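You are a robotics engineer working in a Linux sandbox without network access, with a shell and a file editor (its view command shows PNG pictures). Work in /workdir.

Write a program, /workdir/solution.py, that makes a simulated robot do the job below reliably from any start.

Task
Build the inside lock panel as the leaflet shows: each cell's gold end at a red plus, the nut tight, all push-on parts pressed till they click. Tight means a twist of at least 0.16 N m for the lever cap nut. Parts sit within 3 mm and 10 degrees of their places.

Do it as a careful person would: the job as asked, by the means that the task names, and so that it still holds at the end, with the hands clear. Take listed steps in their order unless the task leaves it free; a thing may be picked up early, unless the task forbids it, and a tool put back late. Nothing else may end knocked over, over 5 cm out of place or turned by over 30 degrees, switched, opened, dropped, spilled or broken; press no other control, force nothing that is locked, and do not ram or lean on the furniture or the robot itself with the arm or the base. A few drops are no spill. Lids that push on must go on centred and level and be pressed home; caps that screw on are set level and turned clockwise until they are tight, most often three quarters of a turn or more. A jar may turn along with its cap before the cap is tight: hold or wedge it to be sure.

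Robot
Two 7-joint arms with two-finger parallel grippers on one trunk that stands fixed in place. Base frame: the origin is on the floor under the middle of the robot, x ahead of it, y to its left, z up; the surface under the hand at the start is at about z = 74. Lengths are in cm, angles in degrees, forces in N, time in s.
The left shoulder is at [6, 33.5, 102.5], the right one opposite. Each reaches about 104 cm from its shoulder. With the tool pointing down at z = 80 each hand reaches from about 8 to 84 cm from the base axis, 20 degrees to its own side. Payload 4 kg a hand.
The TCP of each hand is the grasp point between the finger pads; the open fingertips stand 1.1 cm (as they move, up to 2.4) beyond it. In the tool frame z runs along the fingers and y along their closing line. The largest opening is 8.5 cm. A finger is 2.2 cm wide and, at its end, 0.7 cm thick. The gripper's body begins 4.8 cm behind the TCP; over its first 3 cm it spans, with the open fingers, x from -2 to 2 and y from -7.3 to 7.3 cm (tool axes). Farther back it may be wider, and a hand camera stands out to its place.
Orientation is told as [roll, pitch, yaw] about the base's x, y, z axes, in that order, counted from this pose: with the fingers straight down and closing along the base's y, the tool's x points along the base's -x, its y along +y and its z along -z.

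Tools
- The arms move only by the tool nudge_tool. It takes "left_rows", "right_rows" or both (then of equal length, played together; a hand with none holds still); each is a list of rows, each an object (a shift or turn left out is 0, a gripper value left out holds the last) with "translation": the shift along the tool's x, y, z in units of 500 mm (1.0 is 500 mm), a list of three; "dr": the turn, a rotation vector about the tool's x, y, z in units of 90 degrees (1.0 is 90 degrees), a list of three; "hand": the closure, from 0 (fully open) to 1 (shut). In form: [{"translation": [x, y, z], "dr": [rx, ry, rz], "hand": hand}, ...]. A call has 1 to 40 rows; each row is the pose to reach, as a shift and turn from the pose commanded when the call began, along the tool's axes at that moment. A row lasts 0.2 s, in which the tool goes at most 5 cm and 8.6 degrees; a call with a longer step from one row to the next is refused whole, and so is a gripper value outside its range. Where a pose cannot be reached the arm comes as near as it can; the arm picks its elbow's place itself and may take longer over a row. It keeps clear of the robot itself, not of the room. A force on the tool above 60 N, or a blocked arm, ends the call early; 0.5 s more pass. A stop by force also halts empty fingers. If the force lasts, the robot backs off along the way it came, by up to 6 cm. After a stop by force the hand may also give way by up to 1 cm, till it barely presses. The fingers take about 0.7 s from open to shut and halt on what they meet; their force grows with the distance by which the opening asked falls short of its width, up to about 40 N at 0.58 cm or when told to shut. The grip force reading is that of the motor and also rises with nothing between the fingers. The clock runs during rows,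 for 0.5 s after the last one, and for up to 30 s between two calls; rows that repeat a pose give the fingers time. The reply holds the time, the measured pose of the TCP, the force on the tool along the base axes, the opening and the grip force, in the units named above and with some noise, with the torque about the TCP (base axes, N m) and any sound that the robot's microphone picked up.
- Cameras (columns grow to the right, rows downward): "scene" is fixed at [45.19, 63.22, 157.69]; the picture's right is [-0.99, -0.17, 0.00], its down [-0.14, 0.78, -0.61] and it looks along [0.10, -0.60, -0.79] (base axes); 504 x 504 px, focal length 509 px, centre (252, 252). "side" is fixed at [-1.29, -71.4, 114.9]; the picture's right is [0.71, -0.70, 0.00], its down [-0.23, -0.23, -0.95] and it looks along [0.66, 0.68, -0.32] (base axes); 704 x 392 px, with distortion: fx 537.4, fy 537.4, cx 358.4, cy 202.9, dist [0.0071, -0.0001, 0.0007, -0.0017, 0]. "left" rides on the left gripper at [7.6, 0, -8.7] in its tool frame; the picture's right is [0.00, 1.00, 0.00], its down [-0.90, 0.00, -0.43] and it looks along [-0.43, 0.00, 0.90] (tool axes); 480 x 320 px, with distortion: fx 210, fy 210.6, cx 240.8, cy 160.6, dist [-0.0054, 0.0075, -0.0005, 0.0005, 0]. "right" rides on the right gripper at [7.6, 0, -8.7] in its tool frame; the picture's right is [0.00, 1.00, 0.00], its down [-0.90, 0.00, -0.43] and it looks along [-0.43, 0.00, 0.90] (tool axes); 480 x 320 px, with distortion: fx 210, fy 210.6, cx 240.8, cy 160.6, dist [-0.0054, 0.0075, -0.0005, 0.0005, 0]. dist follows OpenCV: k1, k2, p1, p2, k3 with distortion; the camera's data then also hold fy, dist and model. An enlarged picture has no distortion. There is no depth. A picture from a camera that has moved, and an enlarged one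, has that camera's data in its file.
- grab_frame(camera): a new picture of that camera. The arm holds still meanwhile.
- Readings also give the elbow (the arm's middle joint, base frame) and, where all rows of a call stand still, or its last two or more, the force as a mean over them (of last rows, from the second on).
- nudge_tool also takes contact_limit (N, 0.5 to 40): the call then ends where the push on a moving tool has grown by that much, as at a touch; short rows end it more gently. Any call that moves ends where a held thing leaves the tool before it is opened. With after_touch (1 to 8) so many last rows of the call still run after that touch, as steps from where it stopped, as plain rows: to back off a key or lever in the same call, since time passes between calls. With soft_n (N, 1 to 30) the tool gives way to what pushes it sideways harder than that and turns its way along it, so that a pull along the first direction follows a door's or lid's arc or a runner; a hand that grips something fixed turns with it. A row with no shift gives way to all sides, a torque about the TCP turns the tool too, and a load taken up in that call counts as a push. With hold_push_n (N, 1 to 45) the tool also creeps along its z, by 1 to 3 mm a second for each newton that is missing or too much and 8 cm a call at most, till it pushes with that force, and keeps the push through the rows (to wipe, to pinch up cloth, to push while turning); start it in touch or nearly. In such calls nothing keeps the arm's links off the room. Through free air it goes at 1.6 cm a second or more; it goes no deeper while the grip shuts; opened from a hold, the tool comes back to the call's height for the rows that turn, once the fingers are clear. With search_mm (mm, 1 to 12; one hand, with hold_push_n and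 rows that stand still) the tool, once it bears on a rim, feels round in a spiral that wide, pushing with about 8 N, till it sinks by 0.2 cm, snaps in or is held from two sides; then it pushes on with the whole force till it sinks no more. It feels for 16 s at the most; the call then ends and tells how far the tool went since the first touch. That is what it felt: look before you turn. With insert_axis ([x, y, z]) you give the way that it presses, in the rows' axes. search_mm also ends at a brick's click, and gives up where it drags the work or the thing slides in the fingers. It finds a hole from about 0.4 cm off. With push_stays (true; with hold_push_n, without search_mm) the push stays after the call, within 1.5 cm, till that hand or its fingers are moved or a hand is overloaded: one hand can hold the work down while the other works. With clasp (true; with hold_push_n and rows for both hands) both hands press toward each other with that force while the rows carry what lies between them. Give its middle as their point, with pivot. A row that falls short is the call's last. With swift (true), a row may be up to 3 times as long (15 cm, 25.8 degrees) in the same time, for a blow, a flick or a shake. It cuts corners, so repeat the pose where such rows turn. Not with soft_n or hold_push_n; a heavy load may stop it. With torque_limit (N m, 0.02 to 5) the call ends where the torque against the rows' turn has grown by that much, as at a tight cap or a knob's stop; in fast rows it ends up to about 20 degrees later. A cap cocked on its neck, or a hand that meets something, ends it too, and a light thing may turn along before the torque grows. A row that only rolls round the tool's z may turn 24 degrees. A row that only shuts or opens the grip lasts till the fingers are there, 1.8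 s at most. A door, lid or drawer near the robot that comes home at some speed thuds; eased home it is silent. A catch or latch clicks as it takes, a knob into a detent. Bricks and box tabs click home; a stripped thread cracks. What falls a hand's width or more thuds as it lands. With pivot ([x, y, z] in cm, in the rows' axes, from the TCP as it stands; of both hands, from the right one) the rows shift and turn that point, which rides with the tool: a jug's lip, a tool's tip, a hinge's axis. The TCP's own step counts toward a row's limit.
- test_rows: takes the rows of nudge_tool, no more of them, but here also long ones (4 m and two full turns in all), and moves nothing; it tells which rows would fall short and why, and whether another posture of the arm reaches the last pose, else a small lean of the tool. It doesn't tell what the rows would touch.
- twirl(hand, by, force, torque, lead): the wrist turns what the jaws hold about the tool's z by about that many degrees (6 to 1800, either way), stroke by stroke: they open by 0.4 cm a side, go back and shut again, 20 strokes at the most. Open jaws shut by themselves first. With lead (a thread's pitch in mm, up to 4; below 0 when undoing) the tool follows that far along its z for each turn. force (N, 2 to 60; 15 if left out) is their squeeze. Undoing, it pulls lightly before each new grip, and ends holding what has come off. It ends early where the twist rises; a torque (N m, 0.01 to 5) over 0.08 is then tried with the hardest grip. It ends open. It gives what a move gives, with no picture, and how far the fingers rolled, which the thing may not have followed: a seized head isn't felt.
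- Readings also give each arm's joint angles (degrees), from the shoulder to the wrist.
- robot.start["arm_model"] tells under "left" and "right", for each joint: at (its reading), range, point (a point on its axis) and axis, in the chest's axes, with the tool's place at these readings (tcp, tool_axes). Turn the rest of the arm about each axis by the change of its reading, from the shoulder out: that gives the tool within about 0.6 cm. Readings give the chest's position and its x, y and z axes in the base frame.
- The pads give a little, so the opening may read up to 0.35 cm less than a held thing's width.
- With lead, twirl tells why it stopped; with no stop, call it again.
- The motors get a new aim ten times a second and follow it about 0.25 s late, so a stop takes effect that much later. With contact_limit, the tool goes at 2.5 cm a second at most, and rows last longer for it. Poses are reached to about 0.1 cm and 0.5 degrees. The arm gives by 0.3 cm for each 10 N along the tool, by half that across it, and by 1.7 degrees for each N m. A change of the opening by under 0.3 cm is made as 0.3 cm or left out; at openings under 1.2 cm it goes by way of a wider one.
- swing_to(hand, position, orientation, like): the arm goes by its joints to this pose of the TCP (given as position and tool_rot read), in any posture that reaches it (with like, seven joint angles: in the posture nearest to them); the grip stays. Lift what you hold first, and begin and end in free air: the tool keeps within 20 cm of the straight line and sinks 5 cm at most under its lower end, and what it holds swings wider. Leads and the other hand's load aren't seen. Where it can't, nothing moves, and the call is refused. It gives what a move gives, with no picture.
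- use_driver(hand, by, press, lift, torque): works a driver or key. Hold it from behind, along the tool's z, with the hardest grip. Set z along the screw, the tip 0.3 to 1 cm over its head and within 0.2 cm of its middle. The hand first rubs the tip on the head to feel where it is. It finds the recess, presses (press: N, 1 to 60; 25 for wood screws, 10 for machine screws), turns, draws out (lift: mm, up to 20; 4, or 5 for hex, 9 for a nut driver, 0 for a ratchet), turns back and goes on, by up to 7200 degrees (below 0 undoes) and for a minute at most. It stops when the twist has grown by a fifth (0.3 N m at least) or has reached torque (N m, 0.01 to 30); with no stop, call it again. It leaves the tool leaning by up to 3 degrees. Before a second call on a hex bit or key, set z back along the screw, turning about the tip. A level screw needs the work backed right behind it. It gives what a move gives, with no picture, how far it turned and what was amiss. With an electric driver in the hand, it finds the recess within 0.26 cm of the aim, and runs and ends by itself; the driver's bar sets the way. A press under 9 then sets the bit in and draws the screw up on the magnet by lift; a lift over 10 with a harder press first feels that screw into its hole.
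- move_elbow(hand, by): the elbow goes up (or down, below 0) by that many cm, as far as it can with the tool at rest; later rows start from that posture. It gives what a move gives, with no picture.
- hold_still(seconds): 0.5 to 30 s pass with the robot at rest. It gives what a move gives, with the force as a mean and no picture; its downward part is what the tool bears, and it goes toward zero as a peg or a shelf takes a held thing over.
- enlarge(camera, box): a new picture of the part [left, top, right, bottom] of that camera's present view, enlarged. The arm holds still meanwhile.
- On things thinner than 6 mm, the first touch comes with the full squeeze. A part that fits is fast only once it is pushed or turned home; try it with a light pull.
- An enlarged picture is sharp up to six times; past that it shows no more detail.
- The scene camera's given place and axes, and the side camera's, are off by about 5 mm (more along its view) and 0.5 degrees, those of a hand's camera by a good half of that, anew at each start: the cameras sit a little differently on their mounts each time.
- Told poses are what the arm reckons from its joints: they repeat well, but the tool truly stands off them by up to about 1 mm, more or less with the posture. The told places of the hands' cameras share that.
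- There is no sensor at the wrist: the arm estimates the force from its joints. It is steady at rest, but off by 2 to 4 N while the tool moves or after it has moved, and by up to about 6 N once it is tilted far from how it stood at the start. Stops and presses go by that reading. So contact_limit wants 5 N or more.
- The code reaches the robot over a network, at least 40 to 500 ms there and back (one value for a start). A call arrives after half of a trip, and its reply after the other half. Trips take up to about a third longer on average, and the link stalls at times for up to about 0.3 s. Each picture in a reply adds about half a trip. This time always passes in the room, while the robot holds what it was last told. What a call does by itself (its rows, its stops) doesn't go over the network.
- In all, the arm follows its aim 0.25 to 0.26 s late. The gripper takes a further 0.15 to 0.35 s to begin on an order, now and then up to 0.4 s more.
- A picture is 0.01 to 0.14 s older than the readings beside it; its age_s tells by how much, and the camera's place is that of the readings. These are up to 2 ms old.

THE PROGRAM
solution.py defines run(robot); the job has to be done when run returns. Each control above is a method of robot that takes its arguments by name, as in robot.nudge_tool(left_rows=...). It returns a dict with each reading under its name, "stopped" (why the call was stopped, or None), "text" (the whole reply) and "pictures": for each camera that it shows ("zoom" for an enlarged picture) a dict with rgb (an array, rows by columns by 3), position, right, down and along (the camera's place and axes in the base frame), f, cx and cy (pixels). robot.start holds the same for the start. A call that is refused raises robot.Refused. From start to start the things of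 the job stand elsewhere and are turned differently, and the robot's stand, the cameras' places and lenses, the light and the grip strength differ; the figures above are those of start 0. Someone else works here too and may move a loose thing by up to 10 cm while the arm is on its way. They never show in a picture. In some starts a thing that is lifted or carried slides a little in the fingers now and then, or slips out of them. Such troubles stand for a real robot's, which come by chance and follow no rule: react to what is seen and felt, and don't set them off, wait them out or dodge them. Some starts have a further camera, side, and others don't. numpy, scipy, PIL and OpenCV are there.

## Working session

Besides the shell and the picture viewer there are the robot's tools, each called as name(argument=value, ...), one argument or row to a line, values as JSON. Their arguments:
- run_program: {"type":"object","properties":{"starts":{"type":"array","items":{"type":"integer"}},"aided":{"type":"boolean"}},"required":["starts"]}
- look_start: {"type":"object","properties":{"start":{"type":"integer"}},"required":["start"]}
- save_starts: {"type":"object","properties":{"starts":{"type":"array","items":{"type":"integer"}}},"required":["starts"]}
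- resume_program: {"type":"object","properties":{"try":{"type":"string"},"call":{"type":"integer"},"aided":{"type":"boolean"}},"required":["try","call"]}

Start 0 reads:
time_s: 0.0
left_position: [43.64, 14.52, 109.18]
left_tool_rot: [0.0, 0.0, 0.0]
left_force: [0.0, 0.0, 0.0]
left_moment: [0.0, 0.0, 0.0]
left_grip_width: 8.51
left_grip_force: 0.1
left_joint angles: [4.2, 17.2, -30.5, 80.2, 8.7, 84.9, 145.6]
left_elbow: [18.08, 32.7, 142.79]
right_position: [43.94, -13.58, 109.11]
right_tool_rot: [0.0, 0.0, 0.0]
right_force: [0.0, 0.0, 0.0]
right_moment: [0.0, 0.0, 0.0]
right_grip_width: 8.51
right_grip_force: 0.1
right_joint angles: [2.8, 18.9, -34.8, 78.9, 10.7, 85.5, 143.0]
right_elbow: [19.3, -33.01, 142.39]
chest position: [-0.01, 0.01, 102.48]
chest axes: [[1.0, 0.0, 0.0], [0.0, 1.0, 0.0], [0.0, 0.0, 1.0]]
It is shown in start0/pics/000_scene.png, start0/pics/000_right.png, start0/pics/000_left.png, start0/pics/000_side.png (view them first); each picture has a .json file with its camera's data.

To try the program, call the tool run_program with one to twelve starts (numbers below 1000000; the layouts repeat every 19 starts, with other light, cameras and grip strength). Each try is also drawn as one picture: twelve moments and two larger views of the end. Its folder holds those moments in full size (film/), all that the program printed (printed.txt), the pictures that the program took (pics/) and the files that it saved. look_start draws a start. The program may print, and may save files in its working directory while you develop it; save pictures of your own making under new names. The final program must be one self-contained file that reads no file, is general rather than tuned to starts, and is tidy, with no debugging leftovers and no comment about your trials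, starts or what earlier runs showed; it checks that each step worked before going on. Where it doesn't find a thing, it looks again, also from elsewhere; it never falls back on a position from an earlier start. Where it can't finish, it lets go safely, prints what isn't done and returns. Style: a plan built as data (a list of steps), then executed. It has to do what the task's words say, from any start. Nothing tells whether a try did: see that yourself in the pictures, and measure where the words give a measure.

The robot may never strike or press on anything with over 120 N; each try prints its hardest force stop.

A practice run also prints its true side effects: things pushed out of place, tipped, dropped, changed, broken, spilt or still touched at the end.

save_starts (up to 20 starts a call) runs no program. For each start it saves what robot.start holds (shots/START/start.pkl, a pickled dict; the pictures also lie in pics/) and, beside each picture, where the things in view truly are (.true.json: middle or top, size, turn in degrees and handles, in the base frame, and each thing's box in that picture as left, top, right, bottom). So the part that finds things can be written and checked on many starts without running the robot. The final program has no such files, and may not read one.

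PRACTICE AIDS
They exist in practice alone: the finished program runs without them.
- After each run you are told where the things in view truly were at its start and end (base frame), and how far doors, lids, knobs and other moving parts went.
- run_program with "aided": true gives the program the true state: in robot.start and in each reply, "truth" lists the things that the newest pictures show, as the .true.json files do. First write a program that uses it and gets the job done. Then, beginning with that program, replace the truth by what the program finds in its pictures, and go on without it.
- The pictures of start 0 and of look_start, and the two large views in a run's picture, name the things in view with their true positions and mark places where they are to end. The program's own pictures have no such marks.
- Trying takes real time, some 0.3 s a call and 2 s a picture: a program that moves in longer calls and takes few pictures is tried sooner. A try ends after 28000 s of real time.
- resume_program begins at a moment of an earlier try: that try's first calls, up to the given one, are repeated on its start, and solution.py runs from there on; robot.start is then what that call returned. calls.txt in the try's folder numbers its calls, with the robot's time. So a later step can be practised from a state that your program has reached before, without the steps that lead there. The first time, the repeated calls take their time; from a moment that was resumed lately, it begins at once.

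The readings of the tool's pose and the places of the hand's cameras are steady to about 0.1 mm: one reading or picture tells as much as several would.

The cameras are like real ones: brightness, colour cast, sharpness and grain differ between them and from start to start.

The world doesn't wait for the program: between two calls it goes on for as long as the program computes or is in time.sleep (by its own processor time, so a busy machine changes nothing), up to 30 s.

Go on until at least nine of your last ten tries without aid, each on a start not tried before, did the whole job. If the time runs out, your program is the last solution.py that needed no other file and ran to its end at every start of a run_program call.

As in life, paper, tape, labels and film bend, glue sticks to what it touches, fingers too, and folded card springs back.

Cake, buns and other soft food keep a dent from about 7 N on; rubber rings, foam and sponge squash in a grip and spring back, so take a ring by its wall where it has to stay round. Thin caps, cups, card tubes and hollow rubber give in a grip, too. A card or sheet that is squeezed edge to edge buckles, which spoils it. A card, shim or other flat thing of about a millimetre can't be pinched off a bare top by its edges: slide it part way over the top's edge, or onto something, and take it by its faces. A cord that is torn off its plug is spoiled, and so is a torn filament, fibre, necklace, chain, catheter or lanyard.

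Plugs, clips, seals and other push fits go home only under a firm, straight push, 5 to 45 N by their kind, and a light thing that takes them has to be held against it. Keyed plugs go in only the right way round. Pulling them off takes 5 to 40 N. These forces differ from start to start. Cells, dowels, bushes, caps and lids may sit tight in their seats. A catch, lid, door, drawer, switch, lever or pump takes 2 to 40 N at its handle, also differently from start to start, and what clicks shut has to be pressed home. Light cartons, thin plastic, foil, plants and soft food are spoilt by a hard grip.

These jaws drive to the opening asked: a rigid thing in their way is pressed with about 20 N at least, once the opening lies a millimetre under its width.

```bash
cd /workdir; ls -laR . | head -50; for f in start0/pics/*.json; do echo $f; cat $f; echo; done; nproc; free -g
```

```text
.:
total 16
drwxr-xr-x  4 agent agent 4096 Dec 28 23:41 .
drwxr-xr-x 22 root  root  4096 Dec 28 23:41 ..
drwxr-xr-x  2 agent agent 4096 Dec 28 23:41 pics
drwxr-xr-x  3 agent agent 4096 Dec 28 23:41 start0

./pics:
total 8
drwxr-xr-x 2 agent agent 4096 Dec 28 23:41 .
drwxr-xr-x 4 agent agent 4096 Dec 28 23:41 ..

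./start0:
total 12
drwxr-xr-x 3 agent agent 4096 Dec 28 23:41 .
drwxr-xr-x 4 agent agent 4096 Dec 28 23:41 ..
drwxr-xr-x 2 agent agent 4096 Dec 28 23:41 pics

./start0/pics:
total 1284
drwxr-xr-x 2 agent agent   4096 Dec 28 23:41 .
drwxr-xr-x 3 agent agent   4096 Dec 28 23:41 ..
-rw-r--r-- 1 agent agent    270 Jan  1  1970 000_left.json
-rw-r--r-- 1 agent agent 228866 Jan  1  1970 000_left.png
-rw-r--r-- 1 agent agent    270 Jan  1  1970 000_right.json
-rw-r--r-- 1 agent agent 219045 Jan  1  1970 000_right.png
-rw-r--r-- 1 agent agent    195 Jan  1  1970 000_scene.json
-rw-r--r-- 1 agent agent 349876 Jan  1  1970 000_scene.png
-rw-r--r-- 1 agent agent    270 Jan  1  1970 000_side.json
-rw-r--r-- 1 agent agent 483607 Jan  1  1970 000_side.png
start0/pics/000_left.json
{"position": [36.1, 14.5, 117.79], "right": [0.0006, 1.0, 0.0005], "down": [0.9024, -0.0008, 0.4308], "along": [0.4308, 0.0001, -0.9024], "f": 210.0, "cx": 240.8, "cy": 160.6, "fy": 210.6, "dist": [-0.0054, 0.0075, -0.0005, 0.0005, 0], "model": "radial", "age_s": 0.033}
start0/pics/000_right.json
{"position": [36.21, -13.61, 117.7], "right": [0.001, 1.0, 0.001], "down": [0.9028, -0.0013, 0.4302], "along": [0.4302, 0.0005, -0.9028], "f": 210.0, "cx": 240.8, "cy": 160.6, "fy": 210.6, "dist": [-0.0054, 0.0075, -0.0005, 0.0005, 0], "model": "radial", "age_s": 0.052}
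start0/pics/000_scene.json
{"position": [45.19, 63.22, 157.69], "right": [-0.9854, -0.17, 0.0], "down": [-0.1352, 0.7834, -0.6067], "along": [0.1031, -0.5979, -0.7949], "f": 508.7, "cx": 252.0, "cy": 252.0, "age_s": 0.075}
start0/pics/000_side.json
{"position": [-1.29, -71.4, 114.9], "right": [0.7141, -0.7, 0.0], "down": [-0.2268, -0.2313, -0.9461], "along": [0.6623, 0.6756, -0.324], "f": 537.4, "cx": 358.4, "cy": 202.9, "fy": 537.4, "dist": [0.0071, -0.0001, 0.0007, -0.0017, 0], "model": "radial", "age_s": 0.085}
2
               total        used        free      shared  buff/cache   available
Mem:               3           0           3           0           0           3
Swap:              0           0           0
```

View /workdir/start0/pics/000_scene.png

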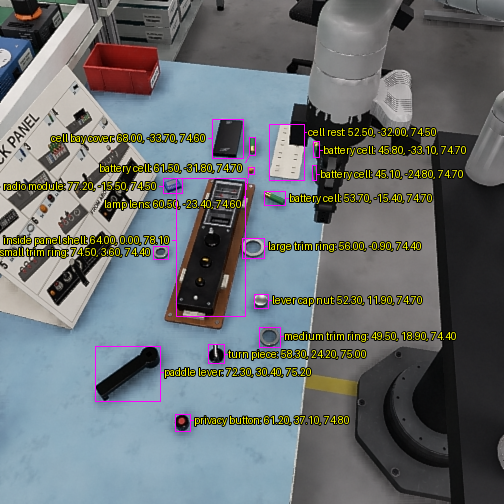

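View /workdir/start0/pics/000_right.png

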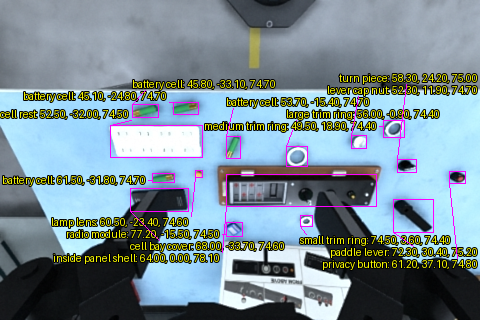

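View /workdir/start0/pics/000_left.png

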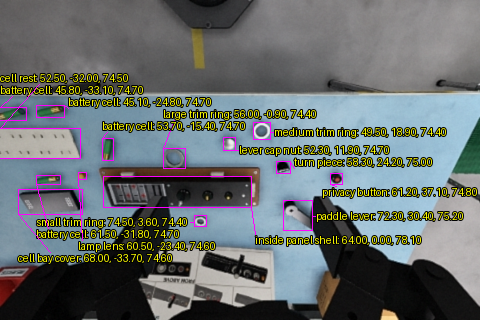

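View /workdir/start0/pics/000_side.png

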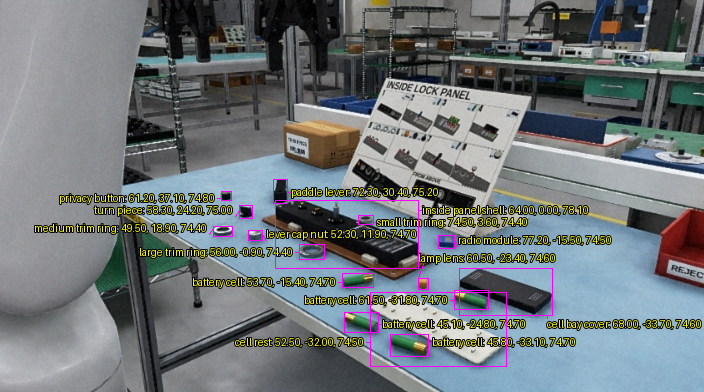

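save_starts(
  starts=[0,1,2,3,4,5,6,7,8,9,10,11,12,13,14,15,16,17,18],
)

```text
shots/0: start.pkl, pics/000_scene.true.json, pics/000_right.true.json, pics/000_left.true.json, pics/000_side.true.json
shots/1: start.pkl, pics/000_scene.true.json, pics/000_right.true.json, pics/000_left.true.json, pics/000_side.true.json
shots/2: start.pkl, pics/000_scene.true.json, pics/000_right.true.json, pics/000_left.true.json, pics/000_side.true.json
shots/3: start.pkl, pics/000_scene.true.json, pics/000_right.true.json, pics/000_left.true.json, pics/000_side.true.json
shots/4: start.pkl, pics/000_scene.true.json, pics/000_right.true.json, pics/000_left.true.json, pics/000_side.true.json
shots/5: start.pkl, pics/000_scene.true.json, pics/000_right.true.json, pics/000_left.true.json, pics/000_side.true.json
shots/6: start.pkl, pics/000_scene.true.json, pics/000_right.true.json, pics/000_left.true.json, pics/000_side.true.json
shots/7: start.pkl, pics/000_scene.true.json, pics/000_right.true.json, pics/000_left.true.json, pics/000_side.true.json
shots/8: start.pkl, pics/000_scene.true.json, pics/000_right.true.json, pics/000_left.true.json, pics/000_side.true.json
shots/9: start.pkl, pics/000_scene.true.json, pics/000_right.true.json, pics/000_left.true.json, pics/000_side.true.json
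shots/10: start.pkl, pics/000_scene.true.json, pics/000_right.true.json, pics/000_left.true.json, pics/000_side.true.json
shots/11: start.pkl, pics/000_scene.true.json, pics/000_right.true.json, pics/000_left.true.json, pics/000_side.true.json
shots/12: start.pkl, pics/000_scene.true.json, pics/000_right.true.json, pics/000_left.true.json, pics/000_side.true.json
shots/13: start.pkl, pics/000_scene.true.json, pics/000_right.true.json, pics/000_left.true.json, pics/000_side.true.json
shots/14: start.pkl, pics/000_scene.true.json, pics/000_right.true.json, pics/000_left.true.json, pics/000_side.true.json
shots/15: start.pkl, pics/000_scene.true.json, pics/000_right.true.json, pics/000_left.true.json, pics/000_side.true.json
shots/16: start.pkl, pics/000_scene.true.json, pics/000_right.true.json, pics/000_left.true.json, pics/000_side.true.json
shots/17: start.pkl, pics/000_scene.true.json, pics/000_right.true.json, pics/000_left.true.json, pics/000_side.true.json
shots/18: start.pkl, pics/000_scene.true.json, pics/000_right.true.json, pics/000_left.true.json, pics/000_side.true.json
```

```bash
cd /workdir; ls -R shots | head -40; ls pics | head -30; python3 -c "import cv2, scipy, numpy, sys; print(cv2.__version__, scipy.__version__, numpy.__version__, sys.version)"; pip list 2>/dev/null
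```

```text
shots:
0
1
10
11
12
13
14
15
16
17
18
2
3
4
5
6
7
8
9

shots/0:
pics
start.pkl

shots/0/pics:
000_left.json
000_left.png
000_left.true.json
000_right.json
000_right.png
000_right.true.json
000_scene.json
000_scene.png
000_scene.true.json
000_side.json
000_side.png
000_side.true.json

shots/1:
4.12.0 1.16.1 2.3.5 3.13.15 (main, Aug  5 2026, 12:25:43) [GCC 15.3.0]
```

```bash
cd /workdir; cat shots/0/pics/000_scene.true.json; python3 -c "
import pickle
d=pickle.load(open('shots/0/start.pkl','rb'))
for k,v in d.items():
    if k=='pictures':
        for c,p in v.items(): print(c,{a:(b if a!='rgb' else b.shape) for a,b in p.items()})
    else: print(k,':',v)
"
```

```text
{"time_s": 0.0, "things": [{"name": "large trim ring", "centre": [56.0, -0.9, 74.4], "size": [4.7, 4.7, 0.8], "yaw": 81.0, "tilt": 0, "foot_top_z": [74.0, 74.8], "box": [242, 238, 264, 258]}, {"name": "medium trim ring", "centre": [49.5, 18.9, 74.4], "size": [3.7, 3.7, 0.8], "yaw": 29.0, "tilt": 0, "foot_top_z": [74.0, 74.8], "box": [259, 327, 280, 347]}, {"name": "small trim ring", "centre": [74.5, 3.6, 74.4], "size": [3.0, 3.0, 0.8], "yaw": -90.0, "tilt": 0, "foot_top_z": [74.0, 74.8], "box": [153, 246, 168, 259]}, {"name": "paddle lever", "centre": [72.3, 30.4, 75.2], "size": [3.2, 11.9, 2.4], "yaw": 141.0, "tilt": 0, "foot_top_z": [74.0, 76.4], "box": [95, 346, 160, 401]}, {"name": "battery cell", "centre": [53.7, -15.4, 74.7], "size": [1.4, 5.0, 1.4], "yaw": -114.0, "tilt": 0, "foot_top_z": [74.0, 75.4], "box": [264, 191, 285, 205]}, {"name": "battery cell", "centre": [45.1, -24.8, 74.7], "size": [1.4, 5.0, 1.4], "yaw": 12.0, "tilt": 0, "foot_top_z": [74.0, 75.4], "box": [312, 165, 316, 180]}, {"name": "battery cell", "centre": [45.8, -33.1, 74.7], "size": [1.4, 5.0, 1.4], "yaw": -165.0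, "tilt": 0, "foot_top_z": [74.0, 75.4], "box": [313, 141, 319, 157]}, {"name": "battery cell", "centre": [61.5, -31.8, 74.7], "size": [1.4, 5.0, 1.4], "yaw": 9.0, "tilt": 0, "foot_top_z": [74.0, 75.4], "box": [249, 137, 255, 155]}, {"name": "lever cap nut", "centre": [52.3, 11.9, 74.7], "size": [2.6, 2.6, 1.4], "yaw": 144.0, "tilt": 0, "foot_top_z": [74.0, 75.4], "box": [254, 294, 268, 308]}, {"name": "turn piece", "centre": [58.3, 24.2, 75.0], "size": [2.8, 2.8, 2.1], "yaw": -163.0, "tilt": 0, "foot_top_z": [74.0, 76.1], "box": [208, 344, 224, 363]}, {"name": "privacy button", "centre": [61.2, 37.1, 74.8], "size": [2.3, 2.3, 1.6], "yaw": 13.0, "tilt": 0, "foot_top_z": [74.0, 75.6], "box": [175, 414, 190, 431]}, {"name": "lamp lens", "centre": [60.5, -23.4, 74.6], "size": [1.4, 1.4, 1.3], "yaw": 117.0, "tilt": 0, "foot_top_z": [74.0, 75.3], "box": [248, 167, 254, 174]}, {"name": "radio module", "centre": [77.2, -15.5, 74.5], "size": [1.0, 3.4, 2.8], "yaw": 127.0, "tilt": 90, "foot_top_z": [74.0, 75.0], "box": [163, 178, 182, 193]}, {"name": "cell bay cover", "centre": [68.0, -33.7, 74.6], "size": [12.8, 5.8, 1.3], "yaw": 93.0, "tilt": 0, "foot_top_z": [74.0, 75.3], "box": [212, 119, 243, 158]}, {"name": "cell rest", "centre": [52.5, -32.0, 74.5], "size": [19.0, 7.0, 1.0], "yaw": -90.0, "tilt": 0, "foot_top_z": [74.0, 75.0], "box": [269, 124, 304, 180]}, {"name": "inside panel shell", "centre": [64.0, 0.0, 78.1], "size": [33.5, 7.0, 6.6], "yaw": -90.0, "tilt": 0, "foot_top_z": [74.8, 81.4], "box": [176, 178, 245, 316]}]}stopped : None
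text : time_s: 0.0
left_position: [43.64, 14.52, 109.18]
left_tool_rot: [0.0, 0.0, 0.0]
left_force: [0.0, 0.0, 0.0]
left_moment: [0.0, 0.0, 0.0]
left_grip_width: 8.51
left_grip_force: 0.1
left_joint angles: [4.2, 17.2, -30.5, 80.2, 8.7, 84.9, 145.6]
left_elbow: [18.08, 32.7, 142.79]
right_position: [43.94, -13.58, 109.11]
right_tool_rot: [0.0, 0.0, 0.0]
right_force: [0.0, 0.0, 0.0]
right_moment: [0.0, 0.0, 0.0]
right_grip_width: 8.51
right_grip_force: 0.1
right_joint angles: [2.8, 18.9, -34.8, 78.9, 10.7, 85.5, 143.0]
right_elbow: [19.3, -33.01, 142.39]
chest position: [-0.01, 0.01, 102.48]
chest axes: [[1.0, 0.0, 0.0], [0.0, 1.0, 0.0], [0.0, 0.0, 1.0]]
time_s : 0.0
left_position : [43.64, 14.52, 109.18]
left_tool_rot : [0.0, 0.0, 0.0]
left_force : [0.0, 0.0, 0.0]
left_moment : [0.0, 0.0, 0.0]
left_grip_width : 8.51
left_grip_force : 0.1
left_joint angles : [4.2, 17.2, -30.5, 80.2, 8.7, 84.9, 145.6]
left_elbow : [18.08, 32.7, 142.79]
right_position : [43.94, -13.58, 109.11]
right_tool_rot : [0.0, 0.0, 0.0]
right_force : [0.0, 0.0, 0.0]
right_moment : [0.0, 0.0, 0.0]
right_grip_width : 8.51
right_grip_force : 0.1
right_joint angles : [2.8, 18.9, -34.8, 78.9, 10.7, 85.5, 143.0]
right_elbow : [19.3, -33.01, 142.39]
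chest position : [-0.01, 0.01, 102.48]
chest axes : [[1.0, 0.0, 0.0], [0.0, 1.0, 0.0], [0.0, 0.0, 1.0]]
scene {'position': array([ 45.19,  63.22, 157.69]), 'right': array([-0.9854, -0.17  ,  0.    ]), 'down': array([-0.1352,  0.7834, -0.6067]), 'along': array([ 0.1031, -0.5979, -0.7949]), 'f': 508.7, 'cx': 252.0, 'cy': 252.0, 'age_s': 0.075, 'rgb': (504, 504, 3)}
right {'position': array([ 36.21, -13.61, 117.7 ]), 'right': array([0.001, 1.   , 0.001]), 'down': array([ 0.9028, -0.0013,  0.4302]), 'along': array([ 4.302e-01,  5.000e-04, -9.028e-01]), 'f': 210.0, 'cx': 240.8, 'cy': 160.6, 'fy': 210.6, 'dist': array([-0.0054,  0.0075, -0.0005,  0.0005,  0.    ]), 'model': 'radial', 'age_s': 0.052, 'rgb': (320, 480, 3)}
left {'position': array([ 36.1 ,  14.5 , 117.79]), 'right': array([6.e-04, 1.e+00, 5.e-04]), 'down': array([ 9.024e-01, -8.000e-04,  4.308e-01]), 'along': array([ 4.308e-01,  1.000e-04, -9.024e-01]), 'f': 210.0, 'cx': 240.8, 'cy': 160.6, 'fy': 210.6, 'dist': array([-0.0054,  0.0075, -0.0005,  0.0005,  0.    ]), 'model': 'radial', 'age_s': 0.033, 'rgb': (320, 480, 3)}
side {'position': array([ -1.29, -71.4 , 114.9 ]), 'right': array([ 0.7141, -0.7   ,  0.    ]), 'down': array([-0.2268, -0.2313, -0.9461]), 'along': array([ 0.6623,  0.6756, -0.324 ]), 'f': 537.4, 'cx': 358.4, 'cy': 202.9, 'fy': 537.4, 'dist': array([ 0.0071, -0.0001,  0.0007, -0.0017,  0.    ]), 'model': 'radial', 'age_s': 0.085, 'rgb': (392, 704, 3)}
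arm_model : {'left': {'at': [4.21, 17.16, -30.51, 80.21, 8.67, 84.9, 145.65], 'range': [[-175.0, 175.0], [-126.0, 126.0], [-175.0, 175.0], [2.0, 145.0], [-175.0, 175.0], [-117.0, 117.0], [-175.0, 175.0]], 'point': [[6.0, 33.0, -12.84], [6.04, 33.54, 0.0], [12.28, 33.72, 20.1], [18.12, 32.74, 40.3], [34.91, 20.5, 38.56], [43.61, 14.53, 37.63], [43.62, 14.51, 20.88]], 'axis': [[0.0, 0.0, -1.0], [0.0733, 0.9973, 0.0], [0.2942, -0.0216, 0.9555], [0.5469, 0.8237, -0.1498], [0.8224, -0.5621, -0.0881], [0.5643, 0.8256, 0.0003], [0.0009, -0.0002, -1.0]], 'slides': [False, False, False, False, False, False, False], 'tcp': [43.63, 14.51, 6.68], 'tool_axes': [[-1.0, 0.0, -0.0009], [0.0, 1.0, -0.0002], [0.0009, -0.0002, -1.0]]}, 'right': {'at': [2.83, 18.89, -34.81, 78.87, 10.67, 85.51, 142.97], 'range': [[-175.0, 175.0], [-126.0, 126.0], [-175.0, 175.0], [2.0, 145.0], [-175.0, 175.0], [-117.0, 117.0], [-175.0, 175.0]], 'point': [[6.0, -33.0, -12.84], [6.03, -33.54, 0.0], [12.86, -33.84, 19.9], [19.3, -33.0, 39.93], [35.52, -19.98, 38.41], [43.94, -13.61, 37.58], [43.93, -13.6, 20.84]], 'axis': [[0.0, 0.0, 1.0], [-0.0493, 0.9988, 0.0], [-0.3234, -0.016, -0.9461], [-0.5799, 0.7935, 0.1848], [-0.7961, -0.6001, 0.0783], [-0.6019, 0.7986, 0.0002], [0.0, -0.0002, 1.0]], 'slides': [False, False, False, False, False, False, False], 'tcp': [43.93, -13.59, 6.63], 'tool_axes': [[-1.0, 0.0003, 0.0], [0.0003, 1.0, 0.0002], [0.0, 0.0002, -1.0]]}}
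```

View /workdir/shots/0/pics/000_scene.png

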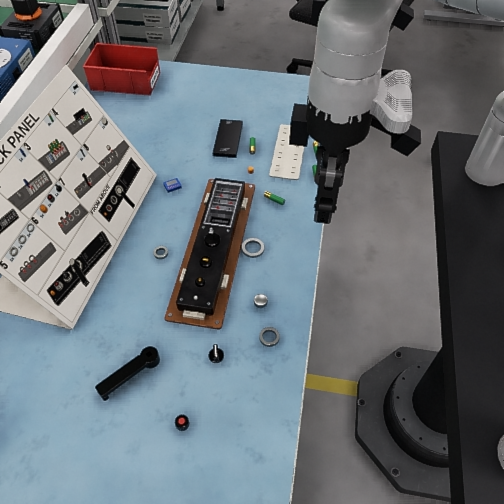

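```bash
cd /workdir; cat > show_truth.py <<'E'
import json,pickle,glob
for s in range(19):
    d=pickle.load(open(f'shots/{s}/start.pkl','rb'))
    th={}
    for f in glob.glob(f'shots/{s}/pics/*.true.json'):
        for t in json.load(open(f))['things']:
            th[(t['name'],tuple(t['centre']))]=t
    print('---',s,list(d['pictures']),d['left_position'],d['right_position'],d['chest position'])
    print('; '.join(f"{k[0].replace('battery ','').replace(' trim ring','')} {k[1][0]},{k[1][1]},{k[1][2]} y{t['yaw']:.0f}"+(f" t{t['tilt']}" if t['tilt'] else '') for k,t in sorted(th.items())))
E
python3 show_truth.py
```

```text
--- 0 ['scene', 'right', 'left', 'side'] [43.64, 14.52, 109.18] [43.94, -13.58, 109.11] [-0.01, 0.01, 102.48]
cell 45.1,-24.8,74.7 y12; cell 45.8,-33.1,74.7 y-165; cell 53.7,-15.4,74.7 y-114; cell 61.5,-31.8,74.7 y9; cell bay cover 68.0,-33.7,74.6 y93; cell rest 52.5,-32.0,74.5 y-90; inside panel shell 64.0,0.0,78.1 y-90; lamp lens 60.5,-23.4,74.6 y117; large 56.0,-0.9,74.4 y81; lever cap nut 52.3,11.9,74.7 y144; medium 49.5,18.9,74.4 y29; paddle lever 72.3,30.4,75.2 y141; privacy button 61.2,37.1,74.8 y13; radio module 77.2,-15.5,74.5 y127 t90; small 74.5,3.6,74.4 y-90; turn piece 58.3,24.2,75.0 y-163
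--- 1 ['scene', 'right', 'left', 'side'] [55.21, 29.76, 99.18] [52.81, -12.91, 100.63] [0.02, -0.02, 102.48]
cell 41.0,-40.8,75.1 y87 t9; cell 41.4,-17.8,74.7 y154; cell 54.1,-42.5,74.7 y39 t54; cell 59.0,-33.1,74.7 y11; cell bay cover 70.0,-27.5,74.6 y-118; cell rest 46.1,-37.4,74.5 y-91; inside panel shell 59.0,-5.0,78.1 y-90; lamp lens 68.9,-14.4,74.6 y104; large 48.0,29.3,74.4 y-72; lever cap nut 81.7,26.4,74.7 y-125; medium 50.0,39.0,74.4 y8; paddle lever 63.6,20.1,75.2 y87; privacy button 49.4,-18.6,74.8 y-46; radio module 71.5,2.5,74.5 y-69 t90; small 68.7,-5.2,74.4 y-87; turn piece 43.6,13.9,75.0 y-121
--- 2 ['scene', 'right', 'left', 'side'] [50.77, 19.36, 102.25] [48.63, -24.4, 104.07] [-0.03, -0.01, 102.49]
cell 40.5,-55.4,74.7 y53; cell 41.1,-30.8,74.7 y164; cell 41.5,-23.0,74.7 y-154; cell 45.6,-48.8,75.3 y90 t2; cell bay cover 54.0,-59.0,74.6 y-160; cell rest 47.5,-42.0,74.5 y-90; inside panel shell 59.0,-10.0,78.1 y-90; lamp lens 46.5,-5.8,74.6 y43; large 50.5,31.2,74.4 y-106; lever cap nut 72.4,6.1,74.7 y-136; medium 64.8,17.6,74.4 y-98; paddle lever 45.5,19.1,75.2 y0; privacy button 70.7,-12.2,74.8 y-51; radio module 45.6,6.4,74.5 y-128 t90; small 58.4,26.8,74.4 y14; turn piece 48.6,-24.1,75.0 y19
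--- 3 ['scene', 'right', 'left', 'side'] [46.51, 28.14, 103.12] [53.08, -11.73, 102.84] [0.0, 0.0, 102.49]
cell 41.0,-31.0,74.7 y27; cell 41.5,-14.7,74.7 y119; cell 47.6,-7.7,74.7 y-32; cell 58.0,-33.5,74.7 y-80; cell bay cover 61.4,-24.3,74.6 y-90; cell rest 47.5,-27.0,74.5 y-90; inside panel shell 59.0,5.0,78.1 y-90; lamp lens 46.9,32.1,74.6 y-34; large 63.9,35.4,74.4 y91; lever cap nut 59.0,28.1,74.7 y147; medium 44.9,23.8,74.4 y-135; paddle lever 74.3,42.0,75.2 y65; privacy button 44.5,0.6,74.8 y-158; radio module 76.8,-20.3,74.5 y-7 t90; small 52.4,37.8,74.4 y113; turn piece 54.6,45.7,75.0 y37
--- 4 ['scene', 'right', 'left', 'side'] [48.8, 23.85, 99.37] [50.78, -19.39, 103.78] [-0.0, 0.01, 102.48]
cell 33.8,-40.2,74.7 y-178; cell 41.7,-17.4,74.7 y-55; cell 46.5,-44.3,75.3 y-107 t2; cell 48.3,-31.7,75.0 y-87 t9; cell bay cover 70.7,-40.6,74.6 y121; cell rest 45.0,-40.9,74.5 y-78; inside panel shell 54.0,-5.0,78.1 y-90; lamp lens 44.6,-0.9,74.6 y56; large 45.0,35.0,74.4 y54; lever cap nut 55.6,18.2,74.7 y68; medium 40.4,16.1,74.4 y-17; paddle lever 59.2,28.3,75.2 y1; privacy button 40.4,9.7,74.8 y78; radio module 65.3,-28.1,74.5 y118 t90; small 37.8,2.6,74.4 y-58; turn piece 63.3,-0.4,75.0 y-14
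--- 5 ['scene', 'right', 'left', 'side'] [57.07, 40.07, 102.29] [37.52, -2.58, 105.01] [-0.01, 0.0, 102.47]
cell 41.7,-37.1,74.7 y-11; cell 41.9,-28.9,75.0 y-100 t8; cell 46.3,-23.0,75.3 y61; cell 56.4,-47.8,74.7 y12; cell bay cover 64.9,-35.9,74.6 y-26; cell rest 47.5,-32.0,74.5 y-90; inside panel shell 59.0,0.0,78.1 y-90; lamp lens 69.9,-7.8,74.6 y-106; large 71.7,42.8,74.4 y172; lever cap nut 47.8,21.9,74.7 y-155; medium 52.1,30.4,74.4 y12; paddle lever 46.2,42.6,75.2 y-95; privacy button 54.0,-23.3,74.8 y15; radio module 49.9,-9.8,74.5 y-1 t90; small 62.5,25.7,74.4 y141; turn piece 44.6,34.6,75.0 y106
--- 6 ['scene', 'right', 'left', 'side'] [53.13, 28.04, 99.39] [49.45, -22.58, 100.62] [-0.01, -0.0, 102.47]
cell 52.5,-29.7,75.3 y-90; cell 52.8,-8.8,74.7 y66; cell 52.9,-37.3,75.3 y178; cell 60.8,-44.9,74.7 y-179; cell bay cover 74.8,-32.1,74.6 y-147; cell rest 52.5,-32.0,74.5 y-90; inside panel shell 64.0,0.0,78.1 y-90; lamp lens 54.8,-17.9,74.6 y168; large 54.3,25.6,74.4 y142; lever cap nut 49.5,8.2,74.7 y-151; medium 59.1,44.7,74.4 y-145; paddle lever 71.2,36.1,75.2 y-138; privacy button 55.8,-3.2,74.8 y38; radio module 49.4,-17.7,74.5 y8 t90; small 47.1,13.7,74.4 y154; turn piece 80.9,7.7,75.0 y-88
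--- 7 ['scene', 'right', 'left', 'side'] [45.66, 35.93, 109.85] [45.09, -8.88, 108.39] [0.01, 0.0, 102.49]
cell 34.6,-39.8,74.7 y-152; cell 36.5,-30.5,75.0 y109 t8; cell 39.2,-14.4,74.7 y-129; cell 42.8,-43.3,75.1 y166 t11; cell bay cover 66.7,-27.3,74.6 y-147; cell rest 42.5,-32.8,74.5 y-89; inside panel shell 54.0,0.0,78.1 y-90; lamp lens 43.7,3.4,74.6 y170; large 38.8,43.7,74.4 y-112; lever cap nut 56.2,24.2,74.7 y-16; medium 50.9,31.3,74.4 y170; paddle lever 57.2,43.6,75.2 y118; privacy button 38.3,4.9,74.8 y-134; radio module 69.6,-4.6,74.5 y175 t90; small 69.2,17.9,74.4 y-61; turn piece 66.6,34.7,75.0 y-81
--- 8 ['scene', 'right', 'left', 'side'] [50.16, 45.46, 100.62] [37.6, -0.38, 107.91] [0.01, -0.01, 102.47]
cell 39.3,-40.5,74.7 y-62; cell 41.2,-22.1,75.0 y-52 t9; cell 48.1,-21.3,74.7 y23; cell 57.2,-18.1,74.7 y158; cell bay cover 57.7,-30.1,74.6 y-80; cell rest 35.8,-24.2,74.5 y-89; inside panel shell 49.0,5.0,78.1 y-90; lamp lens 34.0,31.2,74.6 y118; large 49.0,45.9,74.4 y173; lever cap nut 58.2,25.3,74.7 y106; medium 39.0,33.6,74.4 y172; paddle lever 65.7,39.0,75.2 y175; privacy button 41.9,20.6,74.8 y34; radio module 35.6,16.4,74.5 y-10 t90; small 33.3,9.9,74.4 y62; turn piece 36.1,4.1,75.0 y-104
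--- 9 ['scene', 'right', 'left', 'side'] [49.85, 35.95, 106.3] [37.54, -2.3, 101.02] [-0.01, -0.0, 102.47]
cell 25.3,-15.8,74.7 y160; cell 28.5,-35.5,74.7 y23; cell 33.8,-9.4,74.7 y96 t135; cell 42.1,-14.9,74.7 y-126; cell bay cover 55.8,-23.7,74.6 y-78; cell rest 32.5,-22.0,74.5 y-90; inside panel shell 44.0,10.0,78.1 y-90; lamp lens 52.3,-0.7,74.6 y-126; large 47.6,42.9,74.4 y55; lever cap nut 43.4,34.0,74.7 y24; medium 27.3,38.2,74.4 y-87; paddle lever 56.2,28.3,75.2 y15; privacy button 27.4,15.1,74.8 y-162; radio module 26.6,4.4,74.5 y-108 t90; small 55.3,39.3,74.4 y-18; turn piece 32.1,-7.3,75.0 y42
--- 10 ['scene', 'right', 'left', 'side'] [44.23, 12.62, 106.01] [48.69, -24.23, 102.81] [0.0, -0.0, 102.47]
cell 34.7,-36.9,74.7 y136; cell 40.9,-27.7,74.7 y-83; cell 42.9,-41.7,75.3 y169; cell 48.6,-36.3,74.7 y80; cell bay cover 60.4,-40.5,74.6 y-32; cell rest 42.5,-42.0,74.5 y-90; inside panel shell 54.0,-10.0,78.1 y-90; lamp lens 43.9,-0.5,74.6 y-99; large 41.3,-9.8,74.4 y19; lever cap nut 63.7,-6.9,74.7 y150; medium 48.9,15.5,74.4 y78; paddle lever 60.4,16.4,75.2 y4; privacy button 40.7,22.8,74.8 y-95; radio module 37.8,-22.2,74.5 y88 t90; small 46.6,29.8,74.4 y151; turn piece 65.2,26.4,75.0 y7
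--- 11 ['scene', 'right', 'left', 'side'] [42.76, 16.93, 107.45] [46.87, -27.42, 105.98] [-0.01, 0.0, 102.48]
cell 40.1,-45.2,74.7 y-63; cell 40.3,-35.9,74.7 y71; cell 44.8,-27.7,74.7 y-172; cell 46.5,-56.5,74.7 y-90; cell bay cover 69.7,-27.0,74.6 y-97; cell rest 47.5,-42.0,74.5 y-90; inside panel shell 59.0,-10.0,78.1 y-90; lamp lens 42.3,-15.5,74.6 y-11; large 51.1,38.4,74.4 y72; lever cap nut 70.4,11.0,74.7 y-1; medium 42.4,27.8,74.4 y16; paddle lever 68.0,20.3,75.2 y18; privacy button 44.6,18.1,74.8 y90; radio module 47.2,-21.2,74.5 y-133 t90; small 52.6,14.3,74.4 y-45; turn piece 48.8,-14.1,75.0 y-128
--- 12 ['scene', 'right', 'left', 'side'] [53.03, 27.32, 100.12] [49.69, -22.06, 103.18] [-0.01, 0.01, 102.48]
cell 42.6,-36.9,74.7 y-153; cell 46.8,-19.6,74.7 y43; cell 51.4,-39.5,75.3 y-99; cell 55.9,-24.9,74.7 y85 t93; cell bay cover 71.0,-28.4,74.6 y-61; cell rest 51.8,-37.2,74.5 y-99; inside panel shell 59.0,-5.0,78.1 y-90; lamp lens 38.5,3.7,74.6 y164; large 43.9,32.6,74.4 y-78; lever cap nut 53.2,31.4,74.7 y121; medium 42.7,39.8,74.4 y114; paddle lever 72.0,28.0,75.2 y165; privacy button 67.5,-2.5,74.8 y-105; radio module 71.7,-12.6,74.5 y109 t90; small 42.2,21.4,74.4 y-121; turn piece 70.8,3.9,75.0 y164
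--- 13 ['scene', 'right', 'left', 'side'] [43.76, 14.11, 105.57] [44.3, -31.4, 105.6] [-0.01, 0.0, 102.47]
cell 52.5,-34.7,75.3 y-90; cell 57.7,-56.3,74.7 y-41; cell 59.9,-28.5,74.7 y31 t145; cell 63.4,-37.9,74.7 y-107; cell bay cover 76.7,-37.5,74.6 y-37; cell rest 52.5,-37.0,74.5 y-90; inside panel shell 64.0,-5.0,78.1 y-90; lamp lens 45.7,-36.8,74.6 y-152; large 75.6,12.1,74.4 y29; lever cap nut 77.6,3.6,74.7 y66; medium 49.4,18.3,74.4 y-116; paddle lever 58.9,22.8,75.2 y146; privacy button 52.4,-1.4,74.8 y-163; radio module 44.4,-44.6,74.5 y-49 t90; small 47.3,27.9,74.4 y-57; turn piece 76.1,-10.9,75.0 y-149
--- 14 ['scene', 'right', 'left', 'side'] [52.13, 15.26, 100.88] [42.96, -33.37, 107.84] [0.01, 0.01, 102.48]
cell 37.7,-32.9,75.3 y-81 t2; cell 39.9,-42.1,75.3 y-90; cell 41.5,-19.6,74.7 y30; cell 50.9,-55.1,74.7 y-129; cell bay cover 52.4,-43.5,74.6 y167; cell rest 39.9,-39.8,74.5 y-90; inside panel shell 54.0,-10.0,78.1 y-90; lamp lens 64.4,-4.8,74.6 y86; large 41.1,-6.3,74.4 y119; lever cap nut 53.7,21.2,74.7 y81; medium 47.5,31.5,74.4 y-116; paddle lever 63.2,9.2,75.2 y-166; privacy button 66.8,-12.8,74.8 y-97; radio module 66.5,-21.1,74.5 y78 t90; small 54.1,15.3,74.4 y75; turn piece 41.1,6.2,75.0 y-112
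--- 15 ['scene', 'right', 'left', 'side'] [48.3, 24.76, 99.99] [50.6, -19.83, 99.33] [-0.01, -0.0, 102.47]
cell 37.2,-29.2,74.7 y-178; cell 44.3,-24.2,74.7 y72; cell 50.5,-43.7,75.1 y-83 t9; cell 50.8,-51.9,74.7 y95; cell bay cover 62.4,-31.8,74.6 y103; cell rest 45.0,-41.1,74.5 y-79; inside panel shell 54.0,-5.0,78.1 y-90; lamp lens 43.8,-4.0,74.6 y-115; large 37.3,3.5,74.4 y-137; lever cap nut 43.9,13.4,74.7 y159; medium 42.1,27.2,74.4 y-147; paddle lever 49.3,38.9,75.2 y145; privacy button 48.7,21.8,74.8 y-91; radio module 66.3,-8.8,74.5 y-99 t90; small 57.9,19.7,74.4 y-9; turn piece 66.1,33.0,75.0 y-134
--- 16 ['scene', 'right', 'left', 'side'] [49.57, 38.33, 100.09] [45.53, -6.32, 108.03] [0.01, -0.01, 102.48]
cell 36.9,-40.6,74.7 y-153; cell 38.0,-20.1,74.7 y150; cell 49.1,-48.4,75.0 y-102 t8; cell 53.8,-35.9,74.7 y23; cell bay cover 64.7,-34.3,74.6 y76; inside panel shell 54.0,-5.0,78.1 y-90; lamp lens 67.6,11.4,74.6 y44; large 51.2,24.6,74.4 y-141; lever cap nut 64.1,-10.5,74.7 y-7; medium 45.6,41.2,74.4 y62; paddle lever 61.2,33.2,75.2 y146; privacy button 65.7,-18.3,74.8 y30; radio module 42.8,21.3,74.5 y13 t90; small 39.3,2.0,74.4 y-17; turn piece 44.7,28.7,75.0 y177
--- 17 ['scene', 'right', 'left', 'side'] [45.97, 42.69, 108.82] [44.95, -9.48, 105.95] [0.02, -0.01, 102.47]
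cell 34.2,-33.2,74.7 y30 t37; cell 35.9,-20.5,74.7 y15; cell 38.9,-1.7,74.7 y70; cell 49.3,-23.6,75.1 y-128 t10; cell bay cover 58.6,-28.8,74.6 y-112; cell rest 44.3,-24.4,74.5 y-99; inside panel shell 54.0,10.0,78.1 y-90; lamp lens 67.4,-8.0,74.6 y-177; large 44.5,24.9,74.4 y-76; lever cap nut 64.7,26.5,74.7 y100; medium 37.5,30.9,74.4 y-154; paddle lever 58.7,37.5,75.2 y-113; privacy button 46.4,10.1,74.8 y8; radio module 66.7,16.9,74.5 y-98 t90; small 39.0,37.5,74.4 y-177; turn piece 35.9,14.4,75.0 y-123
--- 18 ['scene', 'right', 'left', 'side'] [49.21, 23.12, 104.41] [50.64, -19.65, 104.85] [0.01, -0.0, 102.47]
cell 27.1,-40.1,74.7 y51; cell 27.6,-32.0,74.7 y-2; cell 35.0,-22.1,74.7 y128; cell 37.1,-33.8,75.3 y-85; cell bay cover 53.6,-39.4,74.6 y45; cell rest 37.3,-36.1,74.5 y-85; inside panel shell 44.0,0.0,78.1 y-90; lamp lens 27.6,-7.3,74.6 y-27; large 41.2,32.0,74.4 y-65; lever cap nut 33.6,23.0,74.7 y-115; medium 29.6,38.3,74.4 y-155; paddle lever 56.4,8.8,75.2 y142; privacy button 61.8,18.7,74.8 y151; radio module 28.6,-20.4,74.5 y149 t90; small 46.2,38.5,74.4 y-82; turn piece 32.3,3.7,75.0 y168
```

```bash
cd /workdir; mkdir -p view; python3 -c "
from PIL import Image
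ims=[Image.open(f'shots/{s}/pics/000_scene.png') for s in range(1,13)]
W=Image.new('RGB',(504*4,504*3))
for i,m in enumerate(ims): W.paste(m,(504*(i%4),504*(i//4)))
W.save('view/m.png')
"
```

```text
(no output)
```

View /workdir/view/m.png

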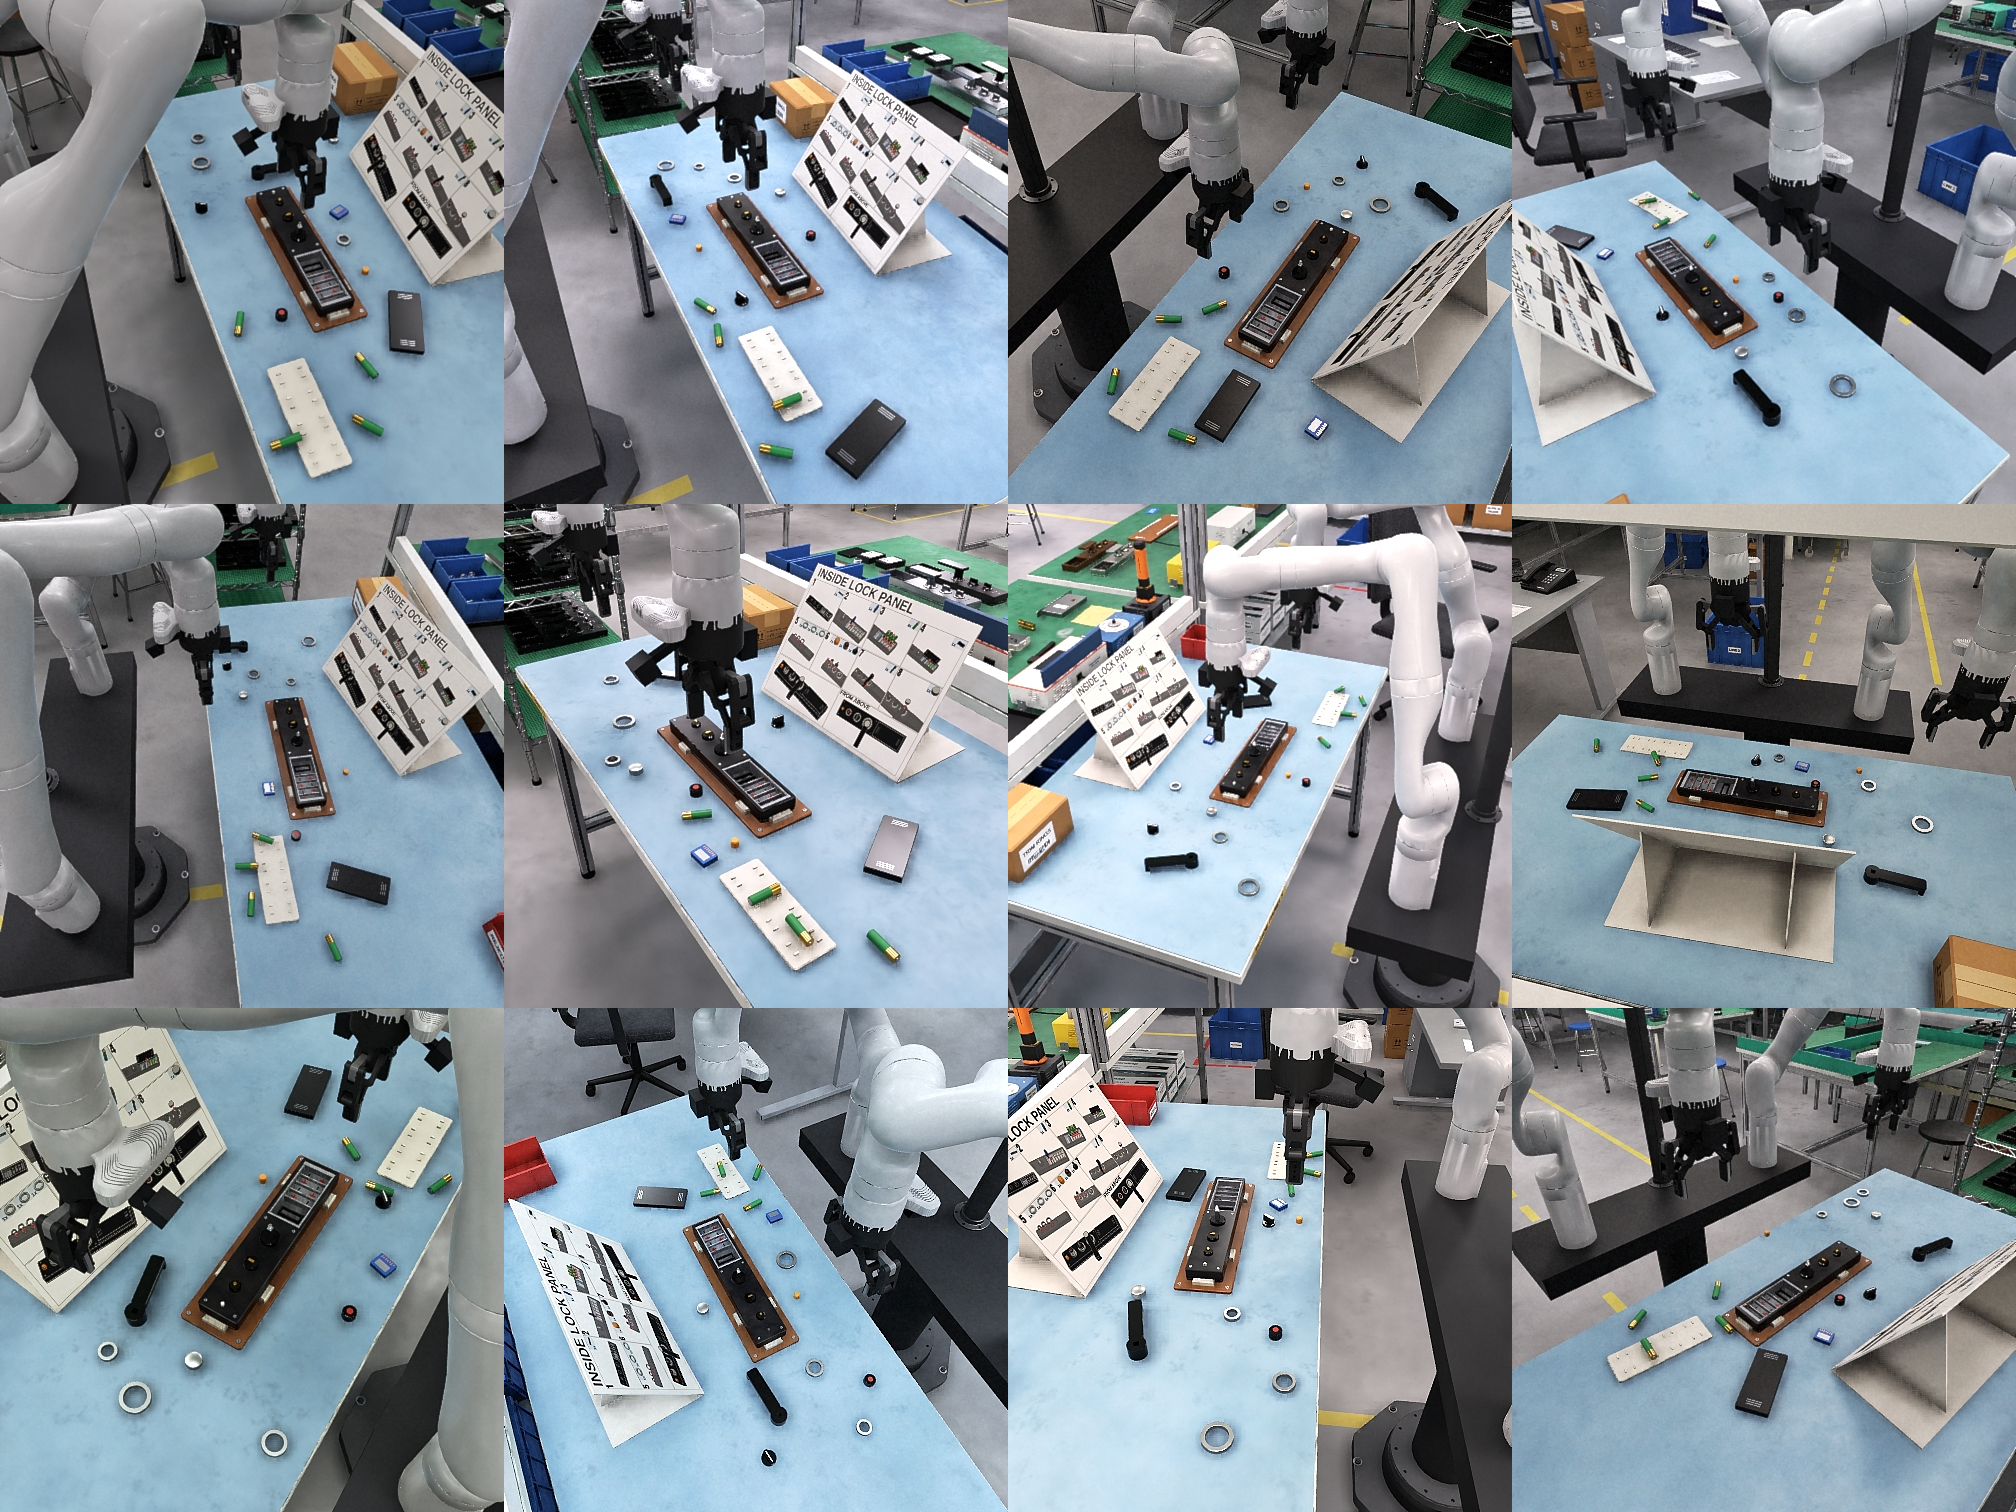

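```bash
cd /workdir; cat > lib0.py <<'E'
import numpy as np, cv2, pickle, json
from scipy.spatial.transform import Rotation as Rot
R0=np.diag([-1.,1,-1])
def rpy(r,p,y): return Rot.from_euler('xyz',[r,p,y],degrees=True).as_matrix()@R0
def to_rpy(R): return Rot.from_matrix(R@R0.T).as_euler('xyz',degrees=True)
class Bot:
    def __init__(s,robot):
        s.r=robot; s.last=robot.start; s.n=0
        s.cmd={h:(np.array(robot.start[h+'_position'],float),rpy(*robot.start[h+'_tool_rot'])) for h in('left','right')}
    def pose(s,h): return np.array(s.last[h+'_position'],float),rpy(*s.last[h+'_tool_rot'])
    def rows(s,h,p,R,step=4.5,astep=8.0,hand=None):
        p0,Ra=s.cmd[h]
        d=Ra.T@(np.array(p,float)-p0); rv=Rot.from_matrix(Ra.T@R).as_rotvec(degrees=True)
        n=max(1,int(np.ceil(max(np.linalg.norm(d)/step,np.linalg.norm(rv)/astep))))
        rows=[{'translation':list(d*i/n/50),'dr':list(rv*i/n/90)} for i in range(1,n+1)]
        if hand is not None:
            for r in rows: r['hand']=hand
        return rows
    def move(s,h,p,R,hand=None,step=4.5,**kw):
        rows=s.rows(h,p,R,step=step,hand=hand)
        s.last=s.r.nudge_tool(**{h+'_rows':rows},**kw)
        s.cmd[h]=(np.array(p,float),R)
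        if s.last['stopped']: print('STOP',s.last['stopped']); s.cmd[h]=s.pose(h)
        return s.last
    def save(s,name,pic):
        cv2.imwrite(name+'.png',pic['rgb'][:,:,::-1]); pickle.dump(pic,open(name+'.pkl','wb'))
E
cat > solution.py <<'E'
import sys; sys.path.insert(0,'/workdir')
E
cat lib0.py >> solution.py
cat >> solution.py <<'E'
def run(robot):
    b=Bot(robot)
    print(json.dumps(robot.start.get('truth')))
    print([k for k in dir(robot) if not k.startswith('_')])
    r=b.move('left',[44,35,109],rpy(0,0,0))
    print(r['text']); print(list(r['pictures']))
    r=b.move('right',[66,0,104],rpy(0,-40,0))
    print(r['text']); print(list(r['pictures']))
    r=robot.grab_frame(camera='right'); print(r['text']); b.save('leaf',r['pictures']['right'])
    for i,box in enumerate([[80,0,400,240],[100,20,240,130],[240,20,380,130],[100,110,240,220],[240,110,380,220]]):
        r=robot.enlarge(camera='right',box=box); print(r['text'],{k:v for k,v in r['pictures']['zoom'].items() if k!='rgb'},r['pictures']['zoom']['rgb'].shape); b.save(f'leaf{i}',r['pictures']['zoom'])
    for y in (-10,0,10):
        r=b.move('right',[64,y,90],rpy(0,0,0))
        r=robot.grab_frame(camera='right'); b.save(f'pan{y}',r['pictures']['right'])
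        r=robot.enlarge(camera='right',box=[150,60,330,200]); b.save(f'panz{y}',r['pictures']['zoom'])
E
```

```text
(no output)
```

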